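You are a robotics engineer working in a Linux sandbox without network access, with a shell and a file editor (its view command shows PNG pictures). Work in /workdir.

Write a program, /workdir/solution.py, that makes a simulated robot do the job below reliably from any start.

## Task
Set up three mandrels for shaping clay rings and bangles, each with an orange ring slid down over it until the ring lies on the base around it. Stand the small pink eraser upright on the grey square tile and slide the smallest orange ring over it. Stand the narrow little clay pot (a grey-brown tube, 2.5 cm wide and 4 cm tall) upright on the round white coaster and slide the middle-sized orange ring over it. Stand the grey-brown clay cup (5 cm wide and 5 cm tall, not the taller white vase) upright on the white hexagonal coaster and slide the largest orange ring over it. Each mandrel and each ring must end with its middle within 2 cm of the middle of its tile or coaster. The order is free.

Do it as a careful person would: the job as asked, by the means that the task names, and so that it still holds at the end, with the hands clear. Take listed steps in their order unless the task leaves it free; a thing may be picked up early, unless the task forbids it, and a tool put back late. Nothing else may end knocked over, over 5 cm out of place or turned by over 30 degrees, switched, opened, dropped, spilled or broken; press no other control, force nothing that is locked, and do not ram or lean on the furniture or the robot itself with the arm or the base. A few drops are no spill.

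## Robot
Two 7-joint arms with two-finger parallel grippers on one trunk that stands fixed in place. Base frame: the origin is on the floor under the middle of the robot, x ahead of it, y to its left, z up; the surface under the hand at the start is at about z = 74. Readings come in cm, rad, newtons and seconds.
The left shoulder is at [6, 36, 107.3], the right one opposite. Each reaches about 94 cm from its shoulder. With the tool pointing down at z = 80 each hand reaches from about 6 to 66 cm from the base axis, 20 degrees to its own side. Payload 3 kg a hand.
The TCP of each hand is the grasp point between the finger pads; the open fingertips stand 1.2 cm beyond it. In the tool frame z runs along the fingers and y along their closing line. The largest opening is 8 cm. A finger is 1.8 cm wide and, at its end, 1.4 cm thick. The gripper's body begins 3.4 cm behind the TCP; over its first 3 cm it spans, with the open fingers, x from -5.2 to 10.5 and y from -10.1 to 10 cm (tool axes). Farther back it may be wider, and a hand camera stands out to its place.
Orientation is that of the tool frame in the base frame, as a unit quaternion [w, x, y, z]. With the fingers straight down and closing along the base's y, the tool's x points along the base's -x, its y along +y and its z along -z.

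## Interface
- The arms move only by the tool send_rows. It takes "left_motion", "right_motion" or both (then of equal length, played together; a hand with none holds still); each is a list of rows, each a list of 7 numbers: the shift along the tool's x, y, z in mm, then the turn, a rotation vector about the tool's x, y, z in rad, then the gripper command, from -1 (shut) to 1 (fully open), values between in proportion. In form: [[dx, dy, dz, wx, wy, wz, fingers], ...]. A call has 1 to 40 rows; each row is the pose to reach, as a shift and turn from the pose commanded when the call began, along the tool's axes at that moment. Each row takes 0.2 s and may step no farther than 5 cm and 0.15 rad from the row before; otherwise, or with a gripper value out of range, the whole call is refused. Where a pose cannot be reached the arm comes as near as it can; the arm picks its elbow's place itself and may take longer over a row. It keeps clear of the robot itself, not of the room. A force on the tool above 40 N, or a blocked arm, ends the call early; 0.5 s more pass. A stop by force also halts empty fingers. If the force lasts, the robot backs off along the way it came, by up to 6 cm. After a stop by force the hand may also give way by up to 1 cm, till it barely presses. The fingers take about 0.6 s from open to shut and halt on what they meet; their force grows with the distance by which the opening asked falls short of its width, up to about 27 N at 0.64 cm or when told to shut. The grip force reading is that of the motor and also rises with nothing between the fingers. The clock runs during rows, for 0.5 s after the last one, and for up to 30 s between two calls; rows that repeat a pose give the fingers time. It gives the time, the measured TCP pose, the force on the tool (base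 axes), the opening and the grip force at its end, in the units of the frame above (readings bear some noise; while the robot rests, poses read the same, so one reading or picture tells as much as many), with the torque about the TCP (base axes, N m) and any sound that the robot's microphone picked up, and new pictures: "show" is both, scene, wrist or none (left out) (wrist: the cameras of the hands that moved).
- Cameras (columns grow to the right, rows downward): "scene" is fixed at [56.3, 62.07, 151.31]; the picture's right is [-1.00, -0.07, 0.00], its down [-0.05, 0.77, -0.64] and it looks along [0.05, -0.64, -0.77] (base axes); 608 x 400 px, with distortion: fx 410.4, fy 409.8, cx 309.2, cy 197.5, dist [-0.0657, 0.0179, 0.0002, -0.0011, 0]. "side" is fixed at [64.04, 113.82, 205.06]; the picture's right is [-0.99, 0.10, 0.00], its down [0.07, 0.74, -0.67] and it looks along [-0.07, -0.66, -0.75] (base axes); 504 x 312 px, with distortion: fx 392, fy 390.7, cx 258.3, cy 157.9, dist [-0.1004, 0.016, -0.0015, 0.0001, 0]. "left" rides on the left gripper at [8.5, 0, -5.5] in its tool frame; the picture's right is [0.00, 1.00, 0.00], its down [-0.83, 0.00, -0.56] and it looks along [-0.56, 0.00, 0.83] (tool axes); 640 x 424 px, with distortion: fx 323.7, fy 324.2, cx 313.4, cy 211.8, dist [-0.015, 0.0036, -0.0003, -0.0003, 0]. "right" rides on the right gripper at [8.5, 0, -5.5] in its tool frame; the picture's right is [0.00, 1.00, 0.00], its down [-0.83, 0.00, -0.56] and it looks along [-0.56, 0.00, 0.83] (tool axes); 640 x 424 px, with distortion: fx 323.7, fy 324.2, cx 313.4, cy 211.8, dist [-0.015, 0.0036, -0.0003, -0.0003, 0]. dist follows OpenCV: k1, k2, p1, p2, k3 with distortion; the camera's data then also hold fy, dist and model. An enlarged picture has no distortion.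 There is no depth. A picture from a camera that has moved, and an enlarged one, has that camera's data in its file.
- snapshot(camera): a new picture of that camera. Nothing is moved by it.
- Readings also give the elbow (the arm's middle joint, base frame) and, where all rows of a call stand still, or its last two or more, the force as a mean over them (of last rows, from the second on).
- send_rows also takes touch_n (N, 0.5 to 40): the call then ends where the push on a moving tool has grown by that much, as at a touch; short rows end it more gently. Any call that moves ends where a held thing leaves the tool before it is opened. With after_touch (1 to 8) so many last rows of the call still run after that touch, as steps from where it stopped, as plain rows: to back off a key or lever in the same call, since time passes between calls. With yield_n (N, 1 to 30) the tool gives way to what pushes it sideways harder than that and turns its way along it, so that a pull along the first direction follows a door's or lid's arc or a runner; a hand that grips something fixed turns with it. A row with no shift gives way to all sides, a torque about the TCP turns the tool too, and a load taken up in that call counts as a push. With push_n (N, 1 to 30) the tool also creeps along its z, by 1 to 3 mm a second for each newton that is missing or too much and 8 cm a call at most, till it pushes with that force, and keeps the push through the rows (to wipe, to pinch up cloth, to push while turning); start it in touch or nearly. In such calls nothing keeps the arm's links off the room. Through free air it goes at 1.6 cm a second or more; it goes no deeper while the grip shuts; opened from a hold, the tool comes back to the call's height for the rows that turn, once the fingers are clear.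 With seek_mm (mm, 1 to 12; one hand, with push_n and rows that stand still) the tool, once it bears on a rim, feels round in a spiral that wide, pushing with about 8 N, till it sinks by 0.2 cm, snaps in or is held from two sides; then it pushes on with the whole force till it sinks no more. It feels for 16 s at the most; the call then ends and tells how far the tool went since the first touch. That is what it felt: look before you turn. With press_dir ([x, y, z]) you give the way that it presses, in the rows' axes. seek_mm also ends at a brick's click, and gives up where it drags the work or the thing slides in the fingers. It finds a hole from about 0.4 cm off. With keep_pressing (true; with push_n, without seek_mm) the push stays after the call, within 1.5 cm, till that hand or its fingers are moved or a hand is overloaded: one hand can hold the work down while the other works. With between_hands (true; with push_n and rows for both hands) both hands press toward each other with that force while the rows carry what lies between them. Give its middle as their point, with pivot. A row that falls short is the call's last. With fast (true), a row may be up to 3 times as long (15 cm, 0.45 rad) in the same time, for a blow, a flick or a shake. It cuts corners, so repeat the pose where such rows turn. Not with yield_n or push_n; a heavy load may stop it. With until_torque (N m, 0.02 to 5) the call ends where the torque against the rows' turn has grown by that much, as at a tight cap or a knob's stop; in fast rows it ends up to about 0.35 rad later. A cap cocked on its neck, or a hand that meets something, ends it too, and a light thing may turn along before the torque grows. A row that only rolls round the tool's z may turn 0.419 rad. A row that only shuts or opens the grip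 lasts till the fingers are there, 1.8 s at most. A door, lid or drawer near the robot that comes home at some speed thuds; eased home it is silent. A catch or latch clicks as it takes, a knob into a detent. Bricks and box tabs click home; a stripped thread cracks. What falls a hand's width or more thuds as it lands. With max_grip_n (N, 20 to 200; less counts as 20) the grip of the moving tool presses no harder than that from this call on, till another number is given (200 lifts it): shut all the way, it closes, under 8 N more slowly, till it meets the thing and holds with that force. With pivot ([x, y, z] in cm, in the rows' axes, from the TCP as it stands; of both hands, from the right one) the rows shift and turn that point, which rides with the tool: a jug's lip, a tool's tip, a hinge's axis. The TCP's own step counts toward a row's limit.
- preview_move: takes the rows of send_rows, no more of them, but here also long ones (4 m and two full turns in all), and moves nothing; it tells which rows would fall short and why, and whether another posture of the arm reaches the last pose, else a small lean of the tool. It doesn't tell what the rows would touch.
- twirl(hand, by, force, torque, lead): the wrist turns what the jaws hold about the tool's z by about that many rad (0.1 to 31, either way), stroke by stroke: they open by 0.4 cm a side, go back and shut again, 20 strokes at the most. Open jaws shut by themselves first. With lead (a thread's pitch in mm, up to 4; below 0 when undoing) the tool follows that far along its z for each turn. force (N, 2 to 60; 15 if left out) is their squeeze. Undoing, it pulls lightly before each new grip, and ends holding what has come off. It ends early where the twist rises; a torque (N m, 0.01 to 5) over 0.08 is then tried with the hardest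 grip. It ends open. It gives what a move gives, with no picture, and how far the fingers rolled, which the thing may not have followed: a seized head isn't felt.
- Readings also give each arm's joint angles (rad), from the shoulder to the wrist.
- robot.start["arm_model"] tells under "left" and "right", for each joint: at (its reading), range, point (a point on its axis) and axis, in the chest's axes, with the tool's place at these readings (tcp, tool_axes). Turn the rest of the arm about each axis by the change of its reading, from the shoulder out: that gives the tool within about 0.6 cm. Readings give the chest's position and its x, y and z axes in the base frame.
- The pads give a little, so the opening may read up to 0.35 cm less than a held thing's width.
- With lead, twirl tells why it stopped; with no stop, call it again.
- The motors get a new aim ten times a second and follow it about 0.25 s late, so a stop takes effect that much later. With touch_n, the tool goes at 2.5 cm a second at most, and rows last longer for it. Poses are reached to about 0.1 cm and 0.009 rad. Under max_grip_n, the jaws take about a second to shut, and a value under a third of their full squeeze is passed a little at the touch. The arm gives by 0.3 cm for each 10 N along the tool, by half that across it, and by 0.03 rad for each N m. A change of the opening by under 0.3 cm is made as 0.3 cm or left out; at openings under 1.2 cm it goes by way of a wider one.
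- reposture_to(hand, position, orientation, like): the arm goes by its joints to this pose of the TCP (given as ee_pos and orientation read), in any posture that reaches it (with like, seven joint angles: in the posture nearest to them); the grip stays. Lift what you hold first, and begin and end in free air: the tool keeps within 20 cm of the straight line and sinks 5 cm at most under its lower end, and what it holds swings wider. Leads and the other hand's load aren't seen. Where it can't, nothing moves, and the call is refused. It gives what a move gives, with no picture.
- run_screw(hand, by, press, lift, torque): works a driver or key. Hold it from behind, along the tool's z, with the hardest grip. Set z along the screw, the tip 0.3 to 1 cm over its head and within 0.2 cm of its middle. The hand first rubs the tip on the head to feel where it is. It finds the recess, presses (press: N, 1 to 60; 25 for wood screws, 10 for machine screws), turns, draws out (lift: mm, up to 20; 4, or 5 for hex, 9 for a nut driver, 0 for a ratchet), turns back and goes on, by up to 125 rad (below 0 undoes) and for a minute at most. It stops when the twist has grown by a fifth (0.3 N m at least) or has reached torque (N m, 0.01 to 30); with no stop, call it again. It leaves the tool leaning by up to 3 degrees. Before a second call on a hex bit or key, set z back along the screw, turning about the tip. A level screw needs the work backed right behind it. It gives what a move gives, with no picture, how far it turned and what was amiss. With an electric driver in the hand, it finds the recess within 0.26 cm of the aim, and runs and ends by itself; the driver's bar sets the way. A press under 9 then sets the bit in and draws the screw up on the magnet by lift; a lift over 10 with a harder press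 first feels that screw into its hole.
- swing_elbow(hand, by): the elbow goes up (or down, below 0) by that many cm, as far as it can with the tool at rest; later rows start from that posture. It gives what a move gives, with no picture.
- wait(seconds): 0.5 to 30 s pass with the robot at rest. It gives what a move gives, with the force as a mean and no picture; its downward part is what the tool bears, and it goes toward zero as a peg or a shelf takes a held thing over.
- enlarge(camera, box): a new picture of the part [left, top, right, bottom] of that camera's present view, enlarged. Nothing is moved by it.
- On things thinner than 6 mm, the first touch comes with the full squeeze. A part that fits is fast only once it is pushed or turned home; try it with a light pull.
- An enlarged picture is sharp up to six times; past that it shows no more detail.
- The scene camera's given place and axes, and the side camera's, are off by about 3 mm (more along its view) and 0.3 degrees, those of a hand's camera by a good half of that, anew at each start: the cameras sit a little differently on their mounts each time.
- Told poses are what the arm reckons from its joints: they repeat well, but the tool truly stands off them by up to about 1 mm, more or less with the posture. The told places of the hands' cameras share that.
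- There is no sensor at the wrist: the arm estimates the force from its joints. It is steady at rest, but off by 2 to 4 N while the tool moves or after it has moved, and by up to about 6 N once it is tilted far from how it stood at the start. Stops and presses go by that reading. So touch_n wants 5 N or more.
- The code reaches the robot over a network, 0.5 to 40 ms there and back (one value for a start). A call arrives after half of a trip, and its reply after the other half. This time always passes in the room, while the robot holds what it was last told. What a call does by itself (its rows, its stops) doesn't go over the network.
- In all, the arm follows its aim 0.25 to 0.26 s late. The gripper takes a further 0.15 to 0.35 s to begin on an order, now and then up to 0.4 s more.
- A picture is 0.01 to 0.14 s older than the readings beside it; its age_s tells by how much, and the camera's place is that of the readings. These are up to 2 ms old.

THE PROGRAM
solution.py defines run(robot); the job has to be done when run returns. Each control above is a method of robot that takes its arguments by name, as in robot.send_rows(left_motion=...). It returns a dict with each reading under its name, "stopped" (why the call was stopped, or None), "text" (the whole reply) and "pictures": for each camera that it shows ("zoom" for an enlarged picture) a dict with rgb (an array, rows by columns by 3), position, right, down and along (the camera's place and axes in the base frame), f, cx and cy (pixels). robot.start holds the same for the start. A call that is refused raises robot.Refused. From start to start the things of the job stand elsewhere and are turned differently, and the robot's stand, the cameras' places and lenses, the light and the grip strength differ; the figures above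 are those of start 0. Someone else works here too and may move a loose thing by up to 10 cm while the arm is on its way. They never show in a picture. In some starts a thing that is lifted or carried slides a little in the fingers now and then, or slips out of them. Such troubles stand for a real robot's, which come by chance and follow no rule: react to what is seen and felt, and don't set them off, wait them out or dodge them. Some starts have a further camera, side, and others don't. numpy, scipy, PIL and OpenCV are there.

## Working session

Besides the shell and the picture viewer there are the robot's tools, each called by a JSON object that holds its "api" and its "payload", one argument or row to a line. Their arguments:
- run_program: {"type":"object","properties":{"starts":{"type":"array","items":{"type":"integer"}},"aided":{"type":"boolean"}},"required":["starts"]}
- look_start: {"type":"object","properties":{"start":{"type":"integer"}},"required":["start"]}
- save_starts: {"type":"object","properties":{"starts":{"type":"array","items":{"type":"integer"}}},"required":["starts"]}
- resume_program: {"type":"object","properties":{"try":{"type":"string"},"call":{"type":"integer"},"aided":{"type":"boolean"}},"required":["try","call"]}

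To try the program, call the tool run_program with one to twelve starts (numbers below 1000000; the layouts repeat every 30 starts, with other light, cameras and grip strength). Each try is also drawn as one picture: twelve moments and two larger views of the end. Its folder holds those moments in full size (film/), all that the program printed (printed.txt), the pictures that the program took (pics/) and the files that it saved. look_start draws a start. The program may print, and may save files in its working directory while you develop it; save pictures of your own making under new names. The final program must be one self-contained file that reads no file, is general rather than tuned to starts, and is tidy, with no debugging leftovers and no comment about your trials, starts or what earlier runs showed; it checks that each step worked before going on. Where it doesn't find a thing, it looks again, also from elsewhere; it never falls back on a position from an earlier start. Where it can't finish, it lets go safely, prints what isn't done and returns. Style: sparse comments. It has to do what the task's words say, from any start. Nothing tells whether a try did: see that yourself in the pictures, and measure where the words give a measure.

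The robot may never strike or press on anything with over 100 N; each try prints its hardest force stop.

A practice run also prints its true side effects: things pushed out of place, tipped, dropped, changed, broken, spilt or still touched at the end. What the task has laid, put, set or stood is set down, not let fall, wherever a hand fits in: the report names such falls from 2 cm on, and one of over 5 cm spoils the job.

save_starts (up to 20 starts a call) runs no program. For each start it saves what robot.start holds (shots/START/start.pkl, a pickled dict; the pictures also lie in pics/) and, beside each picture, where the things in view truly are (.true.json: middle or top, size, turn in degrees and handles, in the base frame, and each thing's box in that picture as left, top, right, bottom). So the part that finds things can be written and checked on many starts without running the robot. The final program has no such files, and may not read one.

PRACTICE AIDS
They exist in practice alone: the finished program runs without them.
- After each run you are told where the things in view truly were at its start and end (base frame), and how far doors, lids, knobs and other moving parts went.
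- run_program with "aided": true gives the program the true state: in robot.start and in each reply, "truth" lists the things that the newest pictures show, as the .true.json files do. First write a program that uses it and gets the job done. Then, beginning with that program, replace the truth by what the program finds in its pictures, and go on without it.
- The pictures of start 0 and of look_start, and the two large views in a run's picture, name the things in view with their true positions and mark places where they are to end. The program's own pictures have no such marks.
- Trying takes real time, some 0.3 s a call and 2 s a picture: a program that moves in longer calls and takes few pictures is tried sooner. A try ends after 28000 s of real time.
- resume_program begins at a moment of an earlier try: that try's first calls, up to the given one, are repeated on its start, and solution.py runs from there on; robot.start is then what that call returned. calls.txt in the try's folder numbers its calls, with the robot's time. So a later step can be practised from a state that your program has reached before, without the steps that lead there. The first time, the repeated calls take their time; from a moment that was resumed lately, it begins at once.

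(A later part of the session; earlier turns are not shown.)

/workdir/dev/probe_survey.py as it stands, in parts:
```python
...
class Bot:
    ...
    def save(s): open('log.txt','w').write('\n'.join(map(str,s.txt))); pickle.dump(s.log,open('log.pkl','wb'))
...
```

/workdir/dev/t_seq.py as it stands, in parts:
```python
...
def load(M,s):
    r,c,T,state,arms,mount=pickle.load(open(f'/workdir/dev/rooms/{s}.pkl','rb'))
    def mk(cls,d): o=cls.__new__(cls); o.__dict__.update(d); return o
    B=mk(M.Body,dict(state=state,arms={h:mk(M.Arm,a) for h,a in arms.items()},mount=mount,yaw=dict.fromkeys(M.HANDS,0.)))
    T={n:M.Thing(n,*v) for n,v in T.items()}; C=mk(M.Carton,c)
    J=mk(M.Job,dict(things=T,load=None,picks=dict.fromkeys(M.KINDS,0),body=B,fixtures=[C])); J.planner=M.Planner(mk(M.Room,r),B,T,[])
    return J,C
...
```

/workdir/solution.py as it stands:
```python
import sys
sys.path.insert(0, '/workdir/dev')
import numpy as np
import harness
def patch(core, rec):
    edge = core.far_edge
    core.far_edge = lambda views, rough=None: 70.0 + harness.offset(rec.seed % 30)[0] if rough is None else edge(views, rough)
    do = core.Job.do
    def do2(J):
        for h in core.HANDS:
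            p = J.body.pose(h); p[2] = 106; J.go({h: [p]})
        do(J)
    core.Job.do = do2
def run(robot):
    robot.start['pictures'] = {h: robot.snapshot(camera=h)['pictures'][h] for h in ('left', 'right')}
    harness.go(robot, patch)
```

```bash
cd /workdir && cp dev/core.py solution.py; grep -v "^\[.*\]    \(load\|refine\)" runs/048_start1042/log.txt | cut -c1-230 | head -90; echo; sed -n 11,30p runs/049_start1046/log.txt | cut -c1-200
```

```text
[2 90s] > survey
[43 131s]    find large 18 large@[68.97, 26.76, 75.0] like 0.96 ERR [-0.03, -0.24, 0.0] tilt 0/0
[43 131s]    find middle 18 middle@[71.91, 19.09, 75.0] like 1.03 ERR [0.01, -0.21, 0.0] tilt 0/0
[43 131s]    find small 18 small@[68.06, 11.49, 75.0] like 1.06 ERR [-0.04, -0.11, 0.0] tilt 0/0
[43 131s]    find cup 18 cup@[36.0, -11.26, 76.5] like 1.06 ERR [0.0, -0.26, -0.1] tilt 0/1
[43 131s]    find pot 18 pot@[46.83, 7.21, 75.97] like 1.21 ERR [-0.07, -0.19, -0.12] tilt 0/0
[43 131s]    find eraser 18 eraser@[49.66, -23.57, 75.2] like 1.02 ERR [0.06, -0.07, 0.0] tilt 0/0
[43 131s]    find hex 18 hex@[71.56, -4.27, 74.35] like 1.07 ERR [-0.04, 0.03, 0.05] tilt 0/0
[43 131s]    find round 18 round@[57.98, 0.45, 74.35] like 1.07 ERR [-0.02, -0.05, 0.05] tilt 0/0
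[43 131s]    find tile 18 tile@[64.57, -17.92, 74.35] like 1.03 ERR [-0.03, 0.08, 0.05] tilt 0/0
[43 131s] > pick eraser left [49.81, -22.71, 75.92, -100.0, -35.0] aside 5 cost 86.3
[50 171s]    find eraser 1 eraser@[49.57, -23.63, 75.2] like 1.00 ERR [-0.03, -0.13, 0.0] tilt 0/0
[52 173s]    find eraser 1 eraser@[49.61, -23.69, 75.2] like 1.00 ERR [0.01, -0.19, 0.0] tilt 0/0
[53 178s] send_rows pick {'touch_n': 9} stopped in row 11 (left hand): the force on the tool changed by as much as was asked; the commanded pose now lies on the row's line, as far along as the tool got
[53 178s] PRINT Trying again: stopped in row 11 (left hand): the force on the tool changed by as much as was asked; the commanded pose now lies on the row's line, as far along as the tool got.
[55 181s] > look_round [49.76, -22.83, 75.92, -100.0, -35.0]
[55 181s]    outlook (left, right) -> (right, [46.76, -22.83, 97.0, 0.0, 0.0])
[66 198s] FLAP near side flap 78.0 77.2 look_round ('right', [46.69, -22.87, 97.0], [0.216, -0.206, 0.096, 2.588, 0.03, 0.759, 0.288])
[66 198s]    outlook (right) -> (right, [40.76, -17.83, 90.0, -30.0, 22.0])
[69 201s]    outlook (right) -> (right, [40.76, -27.83, 97.0, -30.0, 22.0])
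[72 204s]    find eraser 3 eraser@[49.51, -23.61, 75.2] like 0.83 ERR [-0.09, -0.11, 0.0] tilt 0/0
[72 204s] > pick eraser left [49.66, -22.75, 75.92, -100.0, -35.0] aside 5 cost 102.6
[83 229s]    find eraser 1 eraser@[49.56, -23.68, 75.2] like 0.99 ERR [-0.04, -0.18, 0.0] tilt 0/0
[85 231s]    find eraser 1 eraser@[49.59, -23.72, 75.2] like 0.94 ERR [-0.01, -0.22, 0.0] tilt 0/0
[86 236s] send_rows pick {'touch_n': 9} stopped in row 11 (left hand): the force on the tool changed by as much as was asked; the commanded pose now lies on the row's line, as far along as the tool got
[86 236s] PRINT Trying again: stopped in row 11 (left hand): the force on the tool changed by as much as was asked; the commanded pose now lies on the row's line, as far along as the tool got.
[88 239s] > look_round [49.75, -22.86, 75.92, -100.0, -35.0]
[88 239s]    outlook (left, right) -> (right, [46.75, -22.86, 97.0, 0.0, 0.0])
[99 256s] FLAP near side flap 77.2 78.4 look_round ('right', [46.77, -22.88, 96.97], [0.213, -0.206, 0.101, 2.59, 0.028, 0.754, 0.293])
[99 256s]    outlook (right) -> (right, [40.75, -17.86, 90.0, -30.0, 22.0])
[102 260s]    outlook (right) -> (right, [40.75, -27.86, 97.0, -30.0, 22.0])
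[105 262s]    find eraser 3 eraser@[49.52, -23.61, 75.2] like 0.83 ERR [-0.08, -0.11, 0.0] tilt 0/0
[105 262s] > pick eraser left [49.67, -22.75, 75.92, -100.0, -35.0] aside 5 cost 117.6
[116 288s]    find eraser 1 eraser@[49.6, -23.68, 75.2] like 0.97 ERR [-0.0, -0.18, 0.0] tilt 0/0
[118 290s]    find eraser 1 eraser@[49.62, -23.76, 75.2] like 0.94 ERR [0.02, -0.26, 0.0] tilt 0/0
[119 294s] send_rows pick {'touch_n': 9} stopped in row 11 (left hand): the force on the tool changed by as much as was asked; the commanded pose now lies on the row's line, as far along as the tool got
[119 294s] PRINT Trying again: stopped in row 11 (left hand): the force on the tool changed by as much as was asked; the commanded pose now lies on the row's line, as far along as the tool got.
[121 298s] > look_round [49.77, -22.91, 75.92, -100.0, -35.0]
[121 298s]    outlook (left, right) -> (right, [46.77, -22.91, 97.0, 0.0, 0.0])
[132 316s] FLAP near side flap 78.4 77.7 look_round ('right', [46.75, -22.86, 97.03], [0.215, -0.208, 0.098, 2.59, 0.031, 0.757, 0.29])
[132 316s]    outlook (right) -> (right, [40.77, -17.91, 90.0, -30.0, 22.0])
[135 319s]    outlook (right) -> (right, [40.77, -27.91, 97.0, -30.0, 22.0])
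[138 322s]    find eraser 3 eraser@[49.51, -23.61, 75.2] like 0.85 ERR [-0.09, -0.11, 0.0] tilt 0/0
[138 322s] > pick eraser left [49.66, -22.75, 75.92, -100.0, -35.0] aside 5 cost 132.6
[149 349s]    find eraser 1 eraser@[49.6, -23.68, 75.2] like 0.97 ERR [-0.0, -0.18, 0.0] tilt 0/0
[151 351s]    find eraser 1 eraser@[49.57, -23.73, 75.2] like 0.93 ERR [-0.03, -0.23, 0.0] tilt 0/0
[154 357s] FLAP near side flap 77.7 85.4 pick ('left', [49.86, -22.66, 75.82], [0.654, 0.956, 0.307, 1.595, 0.834, 0.335, -1.698])
[155 359s] > put goal(tile,None,[0.0, 1.1]) left [64.68, -15.72, 76.52, -90.0, -36.0] aside 3 cost 4.0
[159 365s] FLAP near side flap 85.4 76.6 put ('left', [64.7, -12.64, 81.12], [0.503, 0.906, 0.185, 1.492, 0.784, 0.517, -1.628])
[159 365s]    find tile 1 tile@[64.64, -17.88, 74.35] like 0.37 ERR [0.04, 0.12, 0.05] tilt 0/0
[167 375s]    find eraser 1 eraser@[64.69, -16.74, 75.9] like 0.97 ERR [-0.01, -0.14, -0.0] tilt 0/0
[167 375s] > pick pot right [46.83, 7.21, 77.2, 60.0, 0.0] aside 0 cost 0.1
[179 405s]    find pot 1 pot@[46.88, 7.23, 75.97] like 1.23 ERR [-0.02, -0.17, -0.12] tilt 0/0
[181 408s]    find pot 1 pot@[46.91, 7.27, 75.97] like 1.21 ERR [0.01, -0.13, -0.12] tilt 0/0
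[185 413s] > put goal(round,None,[0.0, 0.0]) right [58.03, 0.51, 77.92, 40.0, 0.0] aside 0 cost 0.0
[188 416s]    find round 1 round@[58.06, 0.39, 74.35] like 0.87 ERR [0.06, -0.11, 0.05] tilt 0/0
[196 425s]    find pot 1 pot@[58.06, 0.33, 76.67] like 0.97 ERR [-0.04, -0.17, -0.03] tilt 0/0
[196 425s] > pick middle left [71.91, 19.09, 75.85, 0.0, 0.0] aside 0 cost 3.8
[206 452s] FLAP far side flap 26.0 26.1 pick ('left', [71.89, 19.17, 82.89], [0.016, 0.731, 0.267, 1.67, -0.253, 0.771, 0.398])
[206 452s]    find middle 1 middle@[71.91, 19.23, 75.0] like 0.84 ERR [0.01, -0.07, 0.0] tilt 0/0
[208 455s]    find middle 1 middle@[71.88, 19.27, 75.0] like 0.77 ERR [-0.02, -0.03, 0.0] tilt 0/0
[212 460s] > put goal(round,pot,[0.0, 0.0]) left [58.05, 0.34, 76.56, -40.0, 0.0] aside 0 cost 0.0
[217 467s]    find pot 1 pot@[58.11, 0.47, 76.67] like 0.82 ERR [0.01, -0.03, -0.03] tilt 0/0
[225 478s]    find middle 1 middle@[58.19, 0.33, 75.7] like 1.05 ERR [-0.01, 0.03, -0.0] tilt 0/0
[225 478s] > pick cup left [36.01, -11.21, 78.05, -100.0, -9.0] aside 0 cost 1.7
[229 492s]    find cup 1 cup@[36.0, -11.07, 76.5] like 1.08 ERR [0.0, -0.07, -0.1] tilt 0/1
[231 495s]    find cup 1 cup@[36.0, -11.05, 76.5] like 0.94 ERR [0.0, -0.05, -0.1] tilt 0/1
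[235 500s] > put goal(hex,None,[0.0, 0.0]) left [71.57, -4.26, 78.74, -20.0, -9.0] aside 0 cost 0.4
[240 507s]    find hex 1 hex@[71.64, -4.3, 74.35] like 1.09 ERR [0.04, -0.0, 0.05] tilt 0/0
[248 516s]    find cup 1 cup@[71.81, -4.29, 77.2] like 0.89 ERR [0.11, 0.01, -0.0] tilt 0/1
[248 516s] > pick large left [68.93, 26.8, 76.1, -40.0, -9.0] aside 0 cost 0.5
[251 529s]    find large 1 large@[68.99, 26.97, 75.0] like 0.88 ERR [-0.01, -0.03, 0.0] tilt 0/0
[253 532s]    find large 1 large@[68.98, 27.03, 75.0] like 0.77 ERR [-0.02, 0.03, 0.0] tilt 0/0
[257 537s] > put goal(hex,cup,[0.0, 0.0]) left [71.75, -4.26, 76.87, -20.0, -9.0] aside 0 cost 0.5
[261 543s]    find cup 1 cup@[71.8, -4.34, 77.2] like 1.01 ERR [0.1, -0.04, -0.0] tilt 0/1
[269 555s]    find large 1 large@[71.89, -4.37, 75.7] like 1.01 ERR [0.09, 0.03, -0.0] tilt 0/1
[269 555s] > pick small left [68.03, 11.68, 75.79, -80.0, -34.0] aside 0 cost 3.7
[273 568s]    find small 1 small@[68.11, 11.62, 75.0] like 0.80 ERR [0.01, 0.02, 0.0] tilt 0/0
[275 570s]    find small 1 small@[68.12, 11.64, 75.0] like 0.76 ERR [0.02, 0.04, 0.0] tilt 0/0
[279 576s] > put goal(tile,eraser,[0.0, 0.0]) left [64.7, -16.59, 76.55, -80.0, -36.5] aside 3 cost 8.6
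[283 581s]    find eraser 1 eraser@[64.7, -16.73, 75.9] like 0.92 ERR [-0.0, -0.13, -0.0] tilt 0/0
[291 593s]    find small 1 small@[64.79, -16.79, 75.7] like 0.92 ERR [-0.01, 0.11, -0.0] tilt 0/0
[291 593s] > inspect (tile, eraser, small)
[291 593s]    outlook (left, right) -> (left, [58.65, -17.83, 97.0, -90.0, 0.0])
[294 597s]    find small 1 small@[64.77, -16.91, 75.7] like 1.01 ERR [-0.03, -0.01, -0.0] tilt 0/0
[294 597s]    find eraser 1 eraser@[64.74, -16.68, 75.9] like 0.99 ERR [0.04, -0.08, -0.0] tilt 0/0
[294 597s]    find tile 1 tile@[64.59, -17.95, 74.35] like 1.18 ERR [-0.01, 0.05, 0.05] tilt 0/0
[294 597s] > inspect (round, pot, middle)
[294 597s]    outlook (left, right) -> (left, [58.07, 0.4, 85.0, -90.0, 22.0])
[297 601s]    find middle 1 middle@[58.17, 0.31, 75.7] like 1.09 ERR [-0.03, 0.01, -0.0] tilt 0/0

[43 127s] > pick eraser left [42.74, -12.17, 75.92, -90.0, -35.0] aside 6 cost 48.9
[48 164s]    find eraser 1 eraser@[42.72, -13.19, 75.2] like 0.88 ERR [-0.08, -0.09, 0.0] tilt 0/0
[50 167s]    find eraser 1 eraser@[42.75, -13.28, 75.2] like 0.90 ERR [-0.05, -0.18, 0.0] tilt 0/0
[53 172s]    load [-0.41, -0.0, 1.0] up -35 w 1.41 like 0.93  ERR [-0.02, -0.2, -0.02] tilt 0/2
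[54 174s] > put goal(tile,None,[0.0, 0.0]) left [52.44, 2.0, 76.6, -90.0, -31.0] aside 0 cost 2.4
[58 180s]    load [-0.34, 0.01, 1.07] up -35 w 1.42 like 0.50  ERR [-0.04, -0.18, -0.08] tilt 4/5
[58 180s]    find tile 1 tile@[52.44, 0.99, 74.35] like 0.68 ERR [-0.06, -0.01, 0.05] tilt 0/0
[60 182s]    load [-0.34, 0.01, 1.07] up -35 w 1.42 like 0.87  ERR [-0.07, -0.11, 0.01] tilt 5/5
[60 182s]    refine tile like 1  ERR [-0.06, -0.07, 0.05] tilt 0/0
[62 185s]    touch row 6 6
[63 185s]    load [-0.34, 0.01, 1.07] up -35 w 1.42 like 0.98  ERR [0.02, -0.16, -0.06] tilt 5/5
[66 188s]    find eraser 1 eraser@[52.42, 0.84, 75.9] like 0.49 ERR [0.02, -0.26, 0.0] tilt 0/0
[66 188s] > pick small left [61.02, 19.97, 75.85, -20.0, 0.0] aside 0 cost 0.5
[71 197s]    find small 1 small@[60.99, 19.9, 75.0] like 0.79 ERR [-0.01, -0.1, 0.0] tilt 0/0
[73 199s]    find small 1 small@[60.91, 19.96, 75.0] like 0.68 ERR [-0.09, -0.04, 0.0] tilt 0/0
[76 203s]    load [-0.04, -0.0, 0.81] up -1 w 3.26 like 0.91  ERR [-0.1, -0.02, 0.05] tilt 0/0
[77 204s] > put goal(tile,eraser,[0.0, 0.0]) left [52.4, 0.88, 76.52, -60.0, -0.5] aside 0 cost 0.1
[81 209s]    load [0.13, 0.0, 0.78] up 3 w 3.26 like 0.77  ERR [-0.15, 0.2, 0.09] tilt 3/0
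[81 209s]    find eraser 1 eraser@[52.42, 0.99, 75.9] like 0.86 ERR [0.02, -0.11, 0.0] tilt 0/0
[83 212s]    load [0.13, 0.0, 0.78] up 3 w 3.26 like 0.80  ERR [-0.15, 0.22, 0.12] tilt 3/0
```

```bash
cd /workdir && python3 - <<'EOF'
import json,glob,numpy as np
for run in ('047_start1032','047_start1045','047_start1042'):
    print(run)
    for f in sorted(glob.glob(f'runs/{run}/pics/*.json')):
        d=json.load(open(f)); n=f.split('/')[-1][:-5]
        if int(n[:3])>40 and d['position'][2]<77.5: print('  ',n,np.round(d['position'],1),'pitch %.1f'%(np.degrees(np.arccos(-d['along'][2]))-34))
EOF
```

```text
047_start1032
   093_left [49.1 -6.4 75.6] pitch 34.3
   101_left [58.4 -6.1 77.3] pitch 33.6
   105_left [58.5 -6.1 76.3] pitch 33.5
   146_left [50.8 -5.2 75.4] pitch 35.4
   157_left [58.6 -5.7 75.9] pitch 36.5
   259_left [53.9 33.8 76.5] pitch 30.4
   271_left [45.3 -5.9 77.2] pitch 34.2
047_start1045
   090_left [49.7  6.6 75.5] pitch 34.6
   097_left [61.9 -1.9 77.2] pitch 34.7
   100_left [62.  -1.9 76.1] pitch 34.7
   139_left [60.2 -0.1 75.5] pitch 35.2
   150_left [62.  -1.2 76. ] pitch 35.9
047_start1042
   058_left [54.8 -4.8 75.6] pitch 34.5
   065_left [64.7 -6.4 77.3] pitch 34.3
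   069_left [64.6 -6.4 76.3] pitch 34.4
   200_left [66.2 22.5 75.5] pitch 35.2
   214_left [62.8 -6.  75.7] pitch 38.2
```

```bash
cd /workdir && python3 - <<'EOF'
from PIL import Image, ImageDraw
import glob
L=[('047_start1032',146),('047_start1032',157),('047_start1045',139),('047_start1045',150),('047_start1042',200),('047_start1042',214),('049_start1046',None)]
fs=[glob.glob(f'runs/{r}/pics/{n:03d}_*.png')[0] for r,n in L if n]
out=Image.new('RGB',(480*3,360*2))
for i,f in enumerate(fs):
    im=Image.open(f).convert('RGB').crop((190,230,430,410)).resize((480,360),Image.LANCZOS); ImageDraw.Draw(im).text((2,2),f[5:-4],fill=(255,255,0)); out.paste(im,(480*(i//2),360*(i%2)))
out.save('dev/m1.png')
EOF
```

```text
(no output)
```

View /workdir/dev/m1.png

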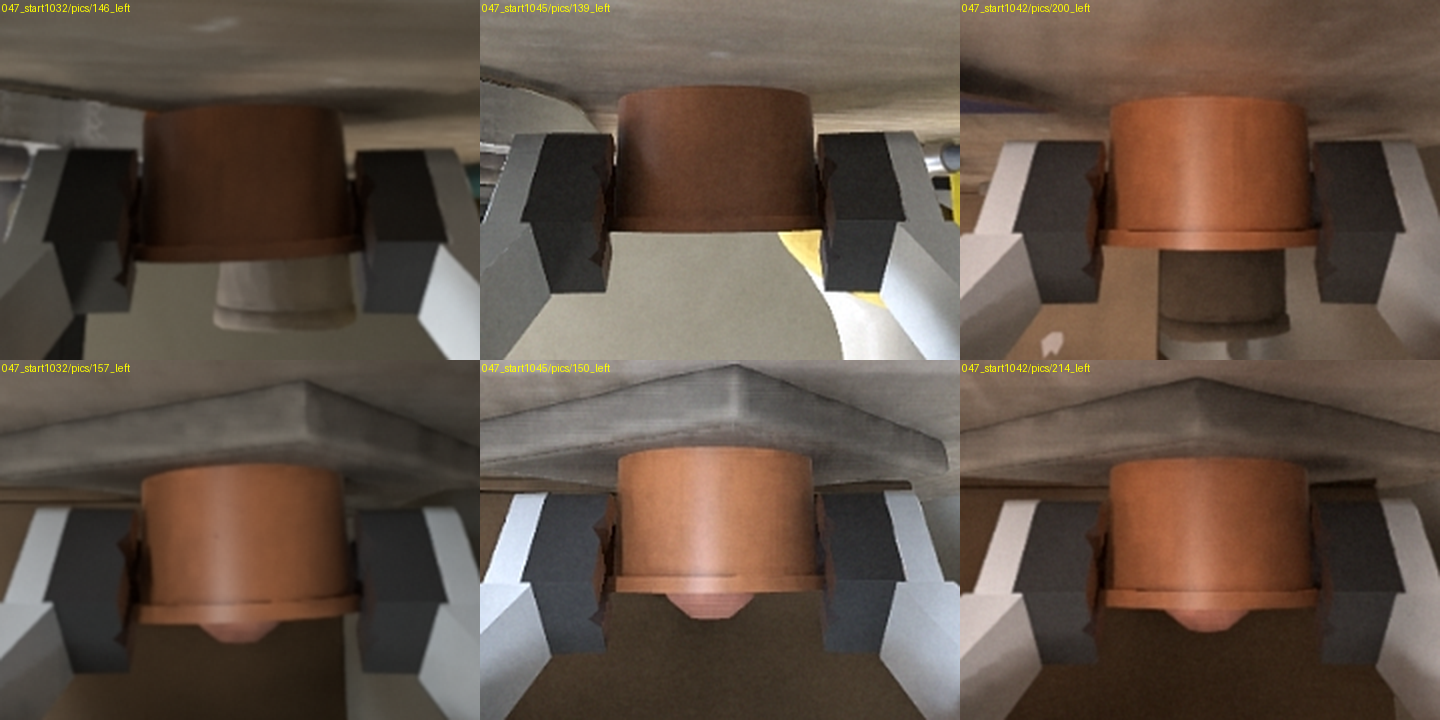

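```bash
cd /workdir && cmp solution.py dev/core.py && cp solution.py dev/final_047.py
```

```text
(no output)
```

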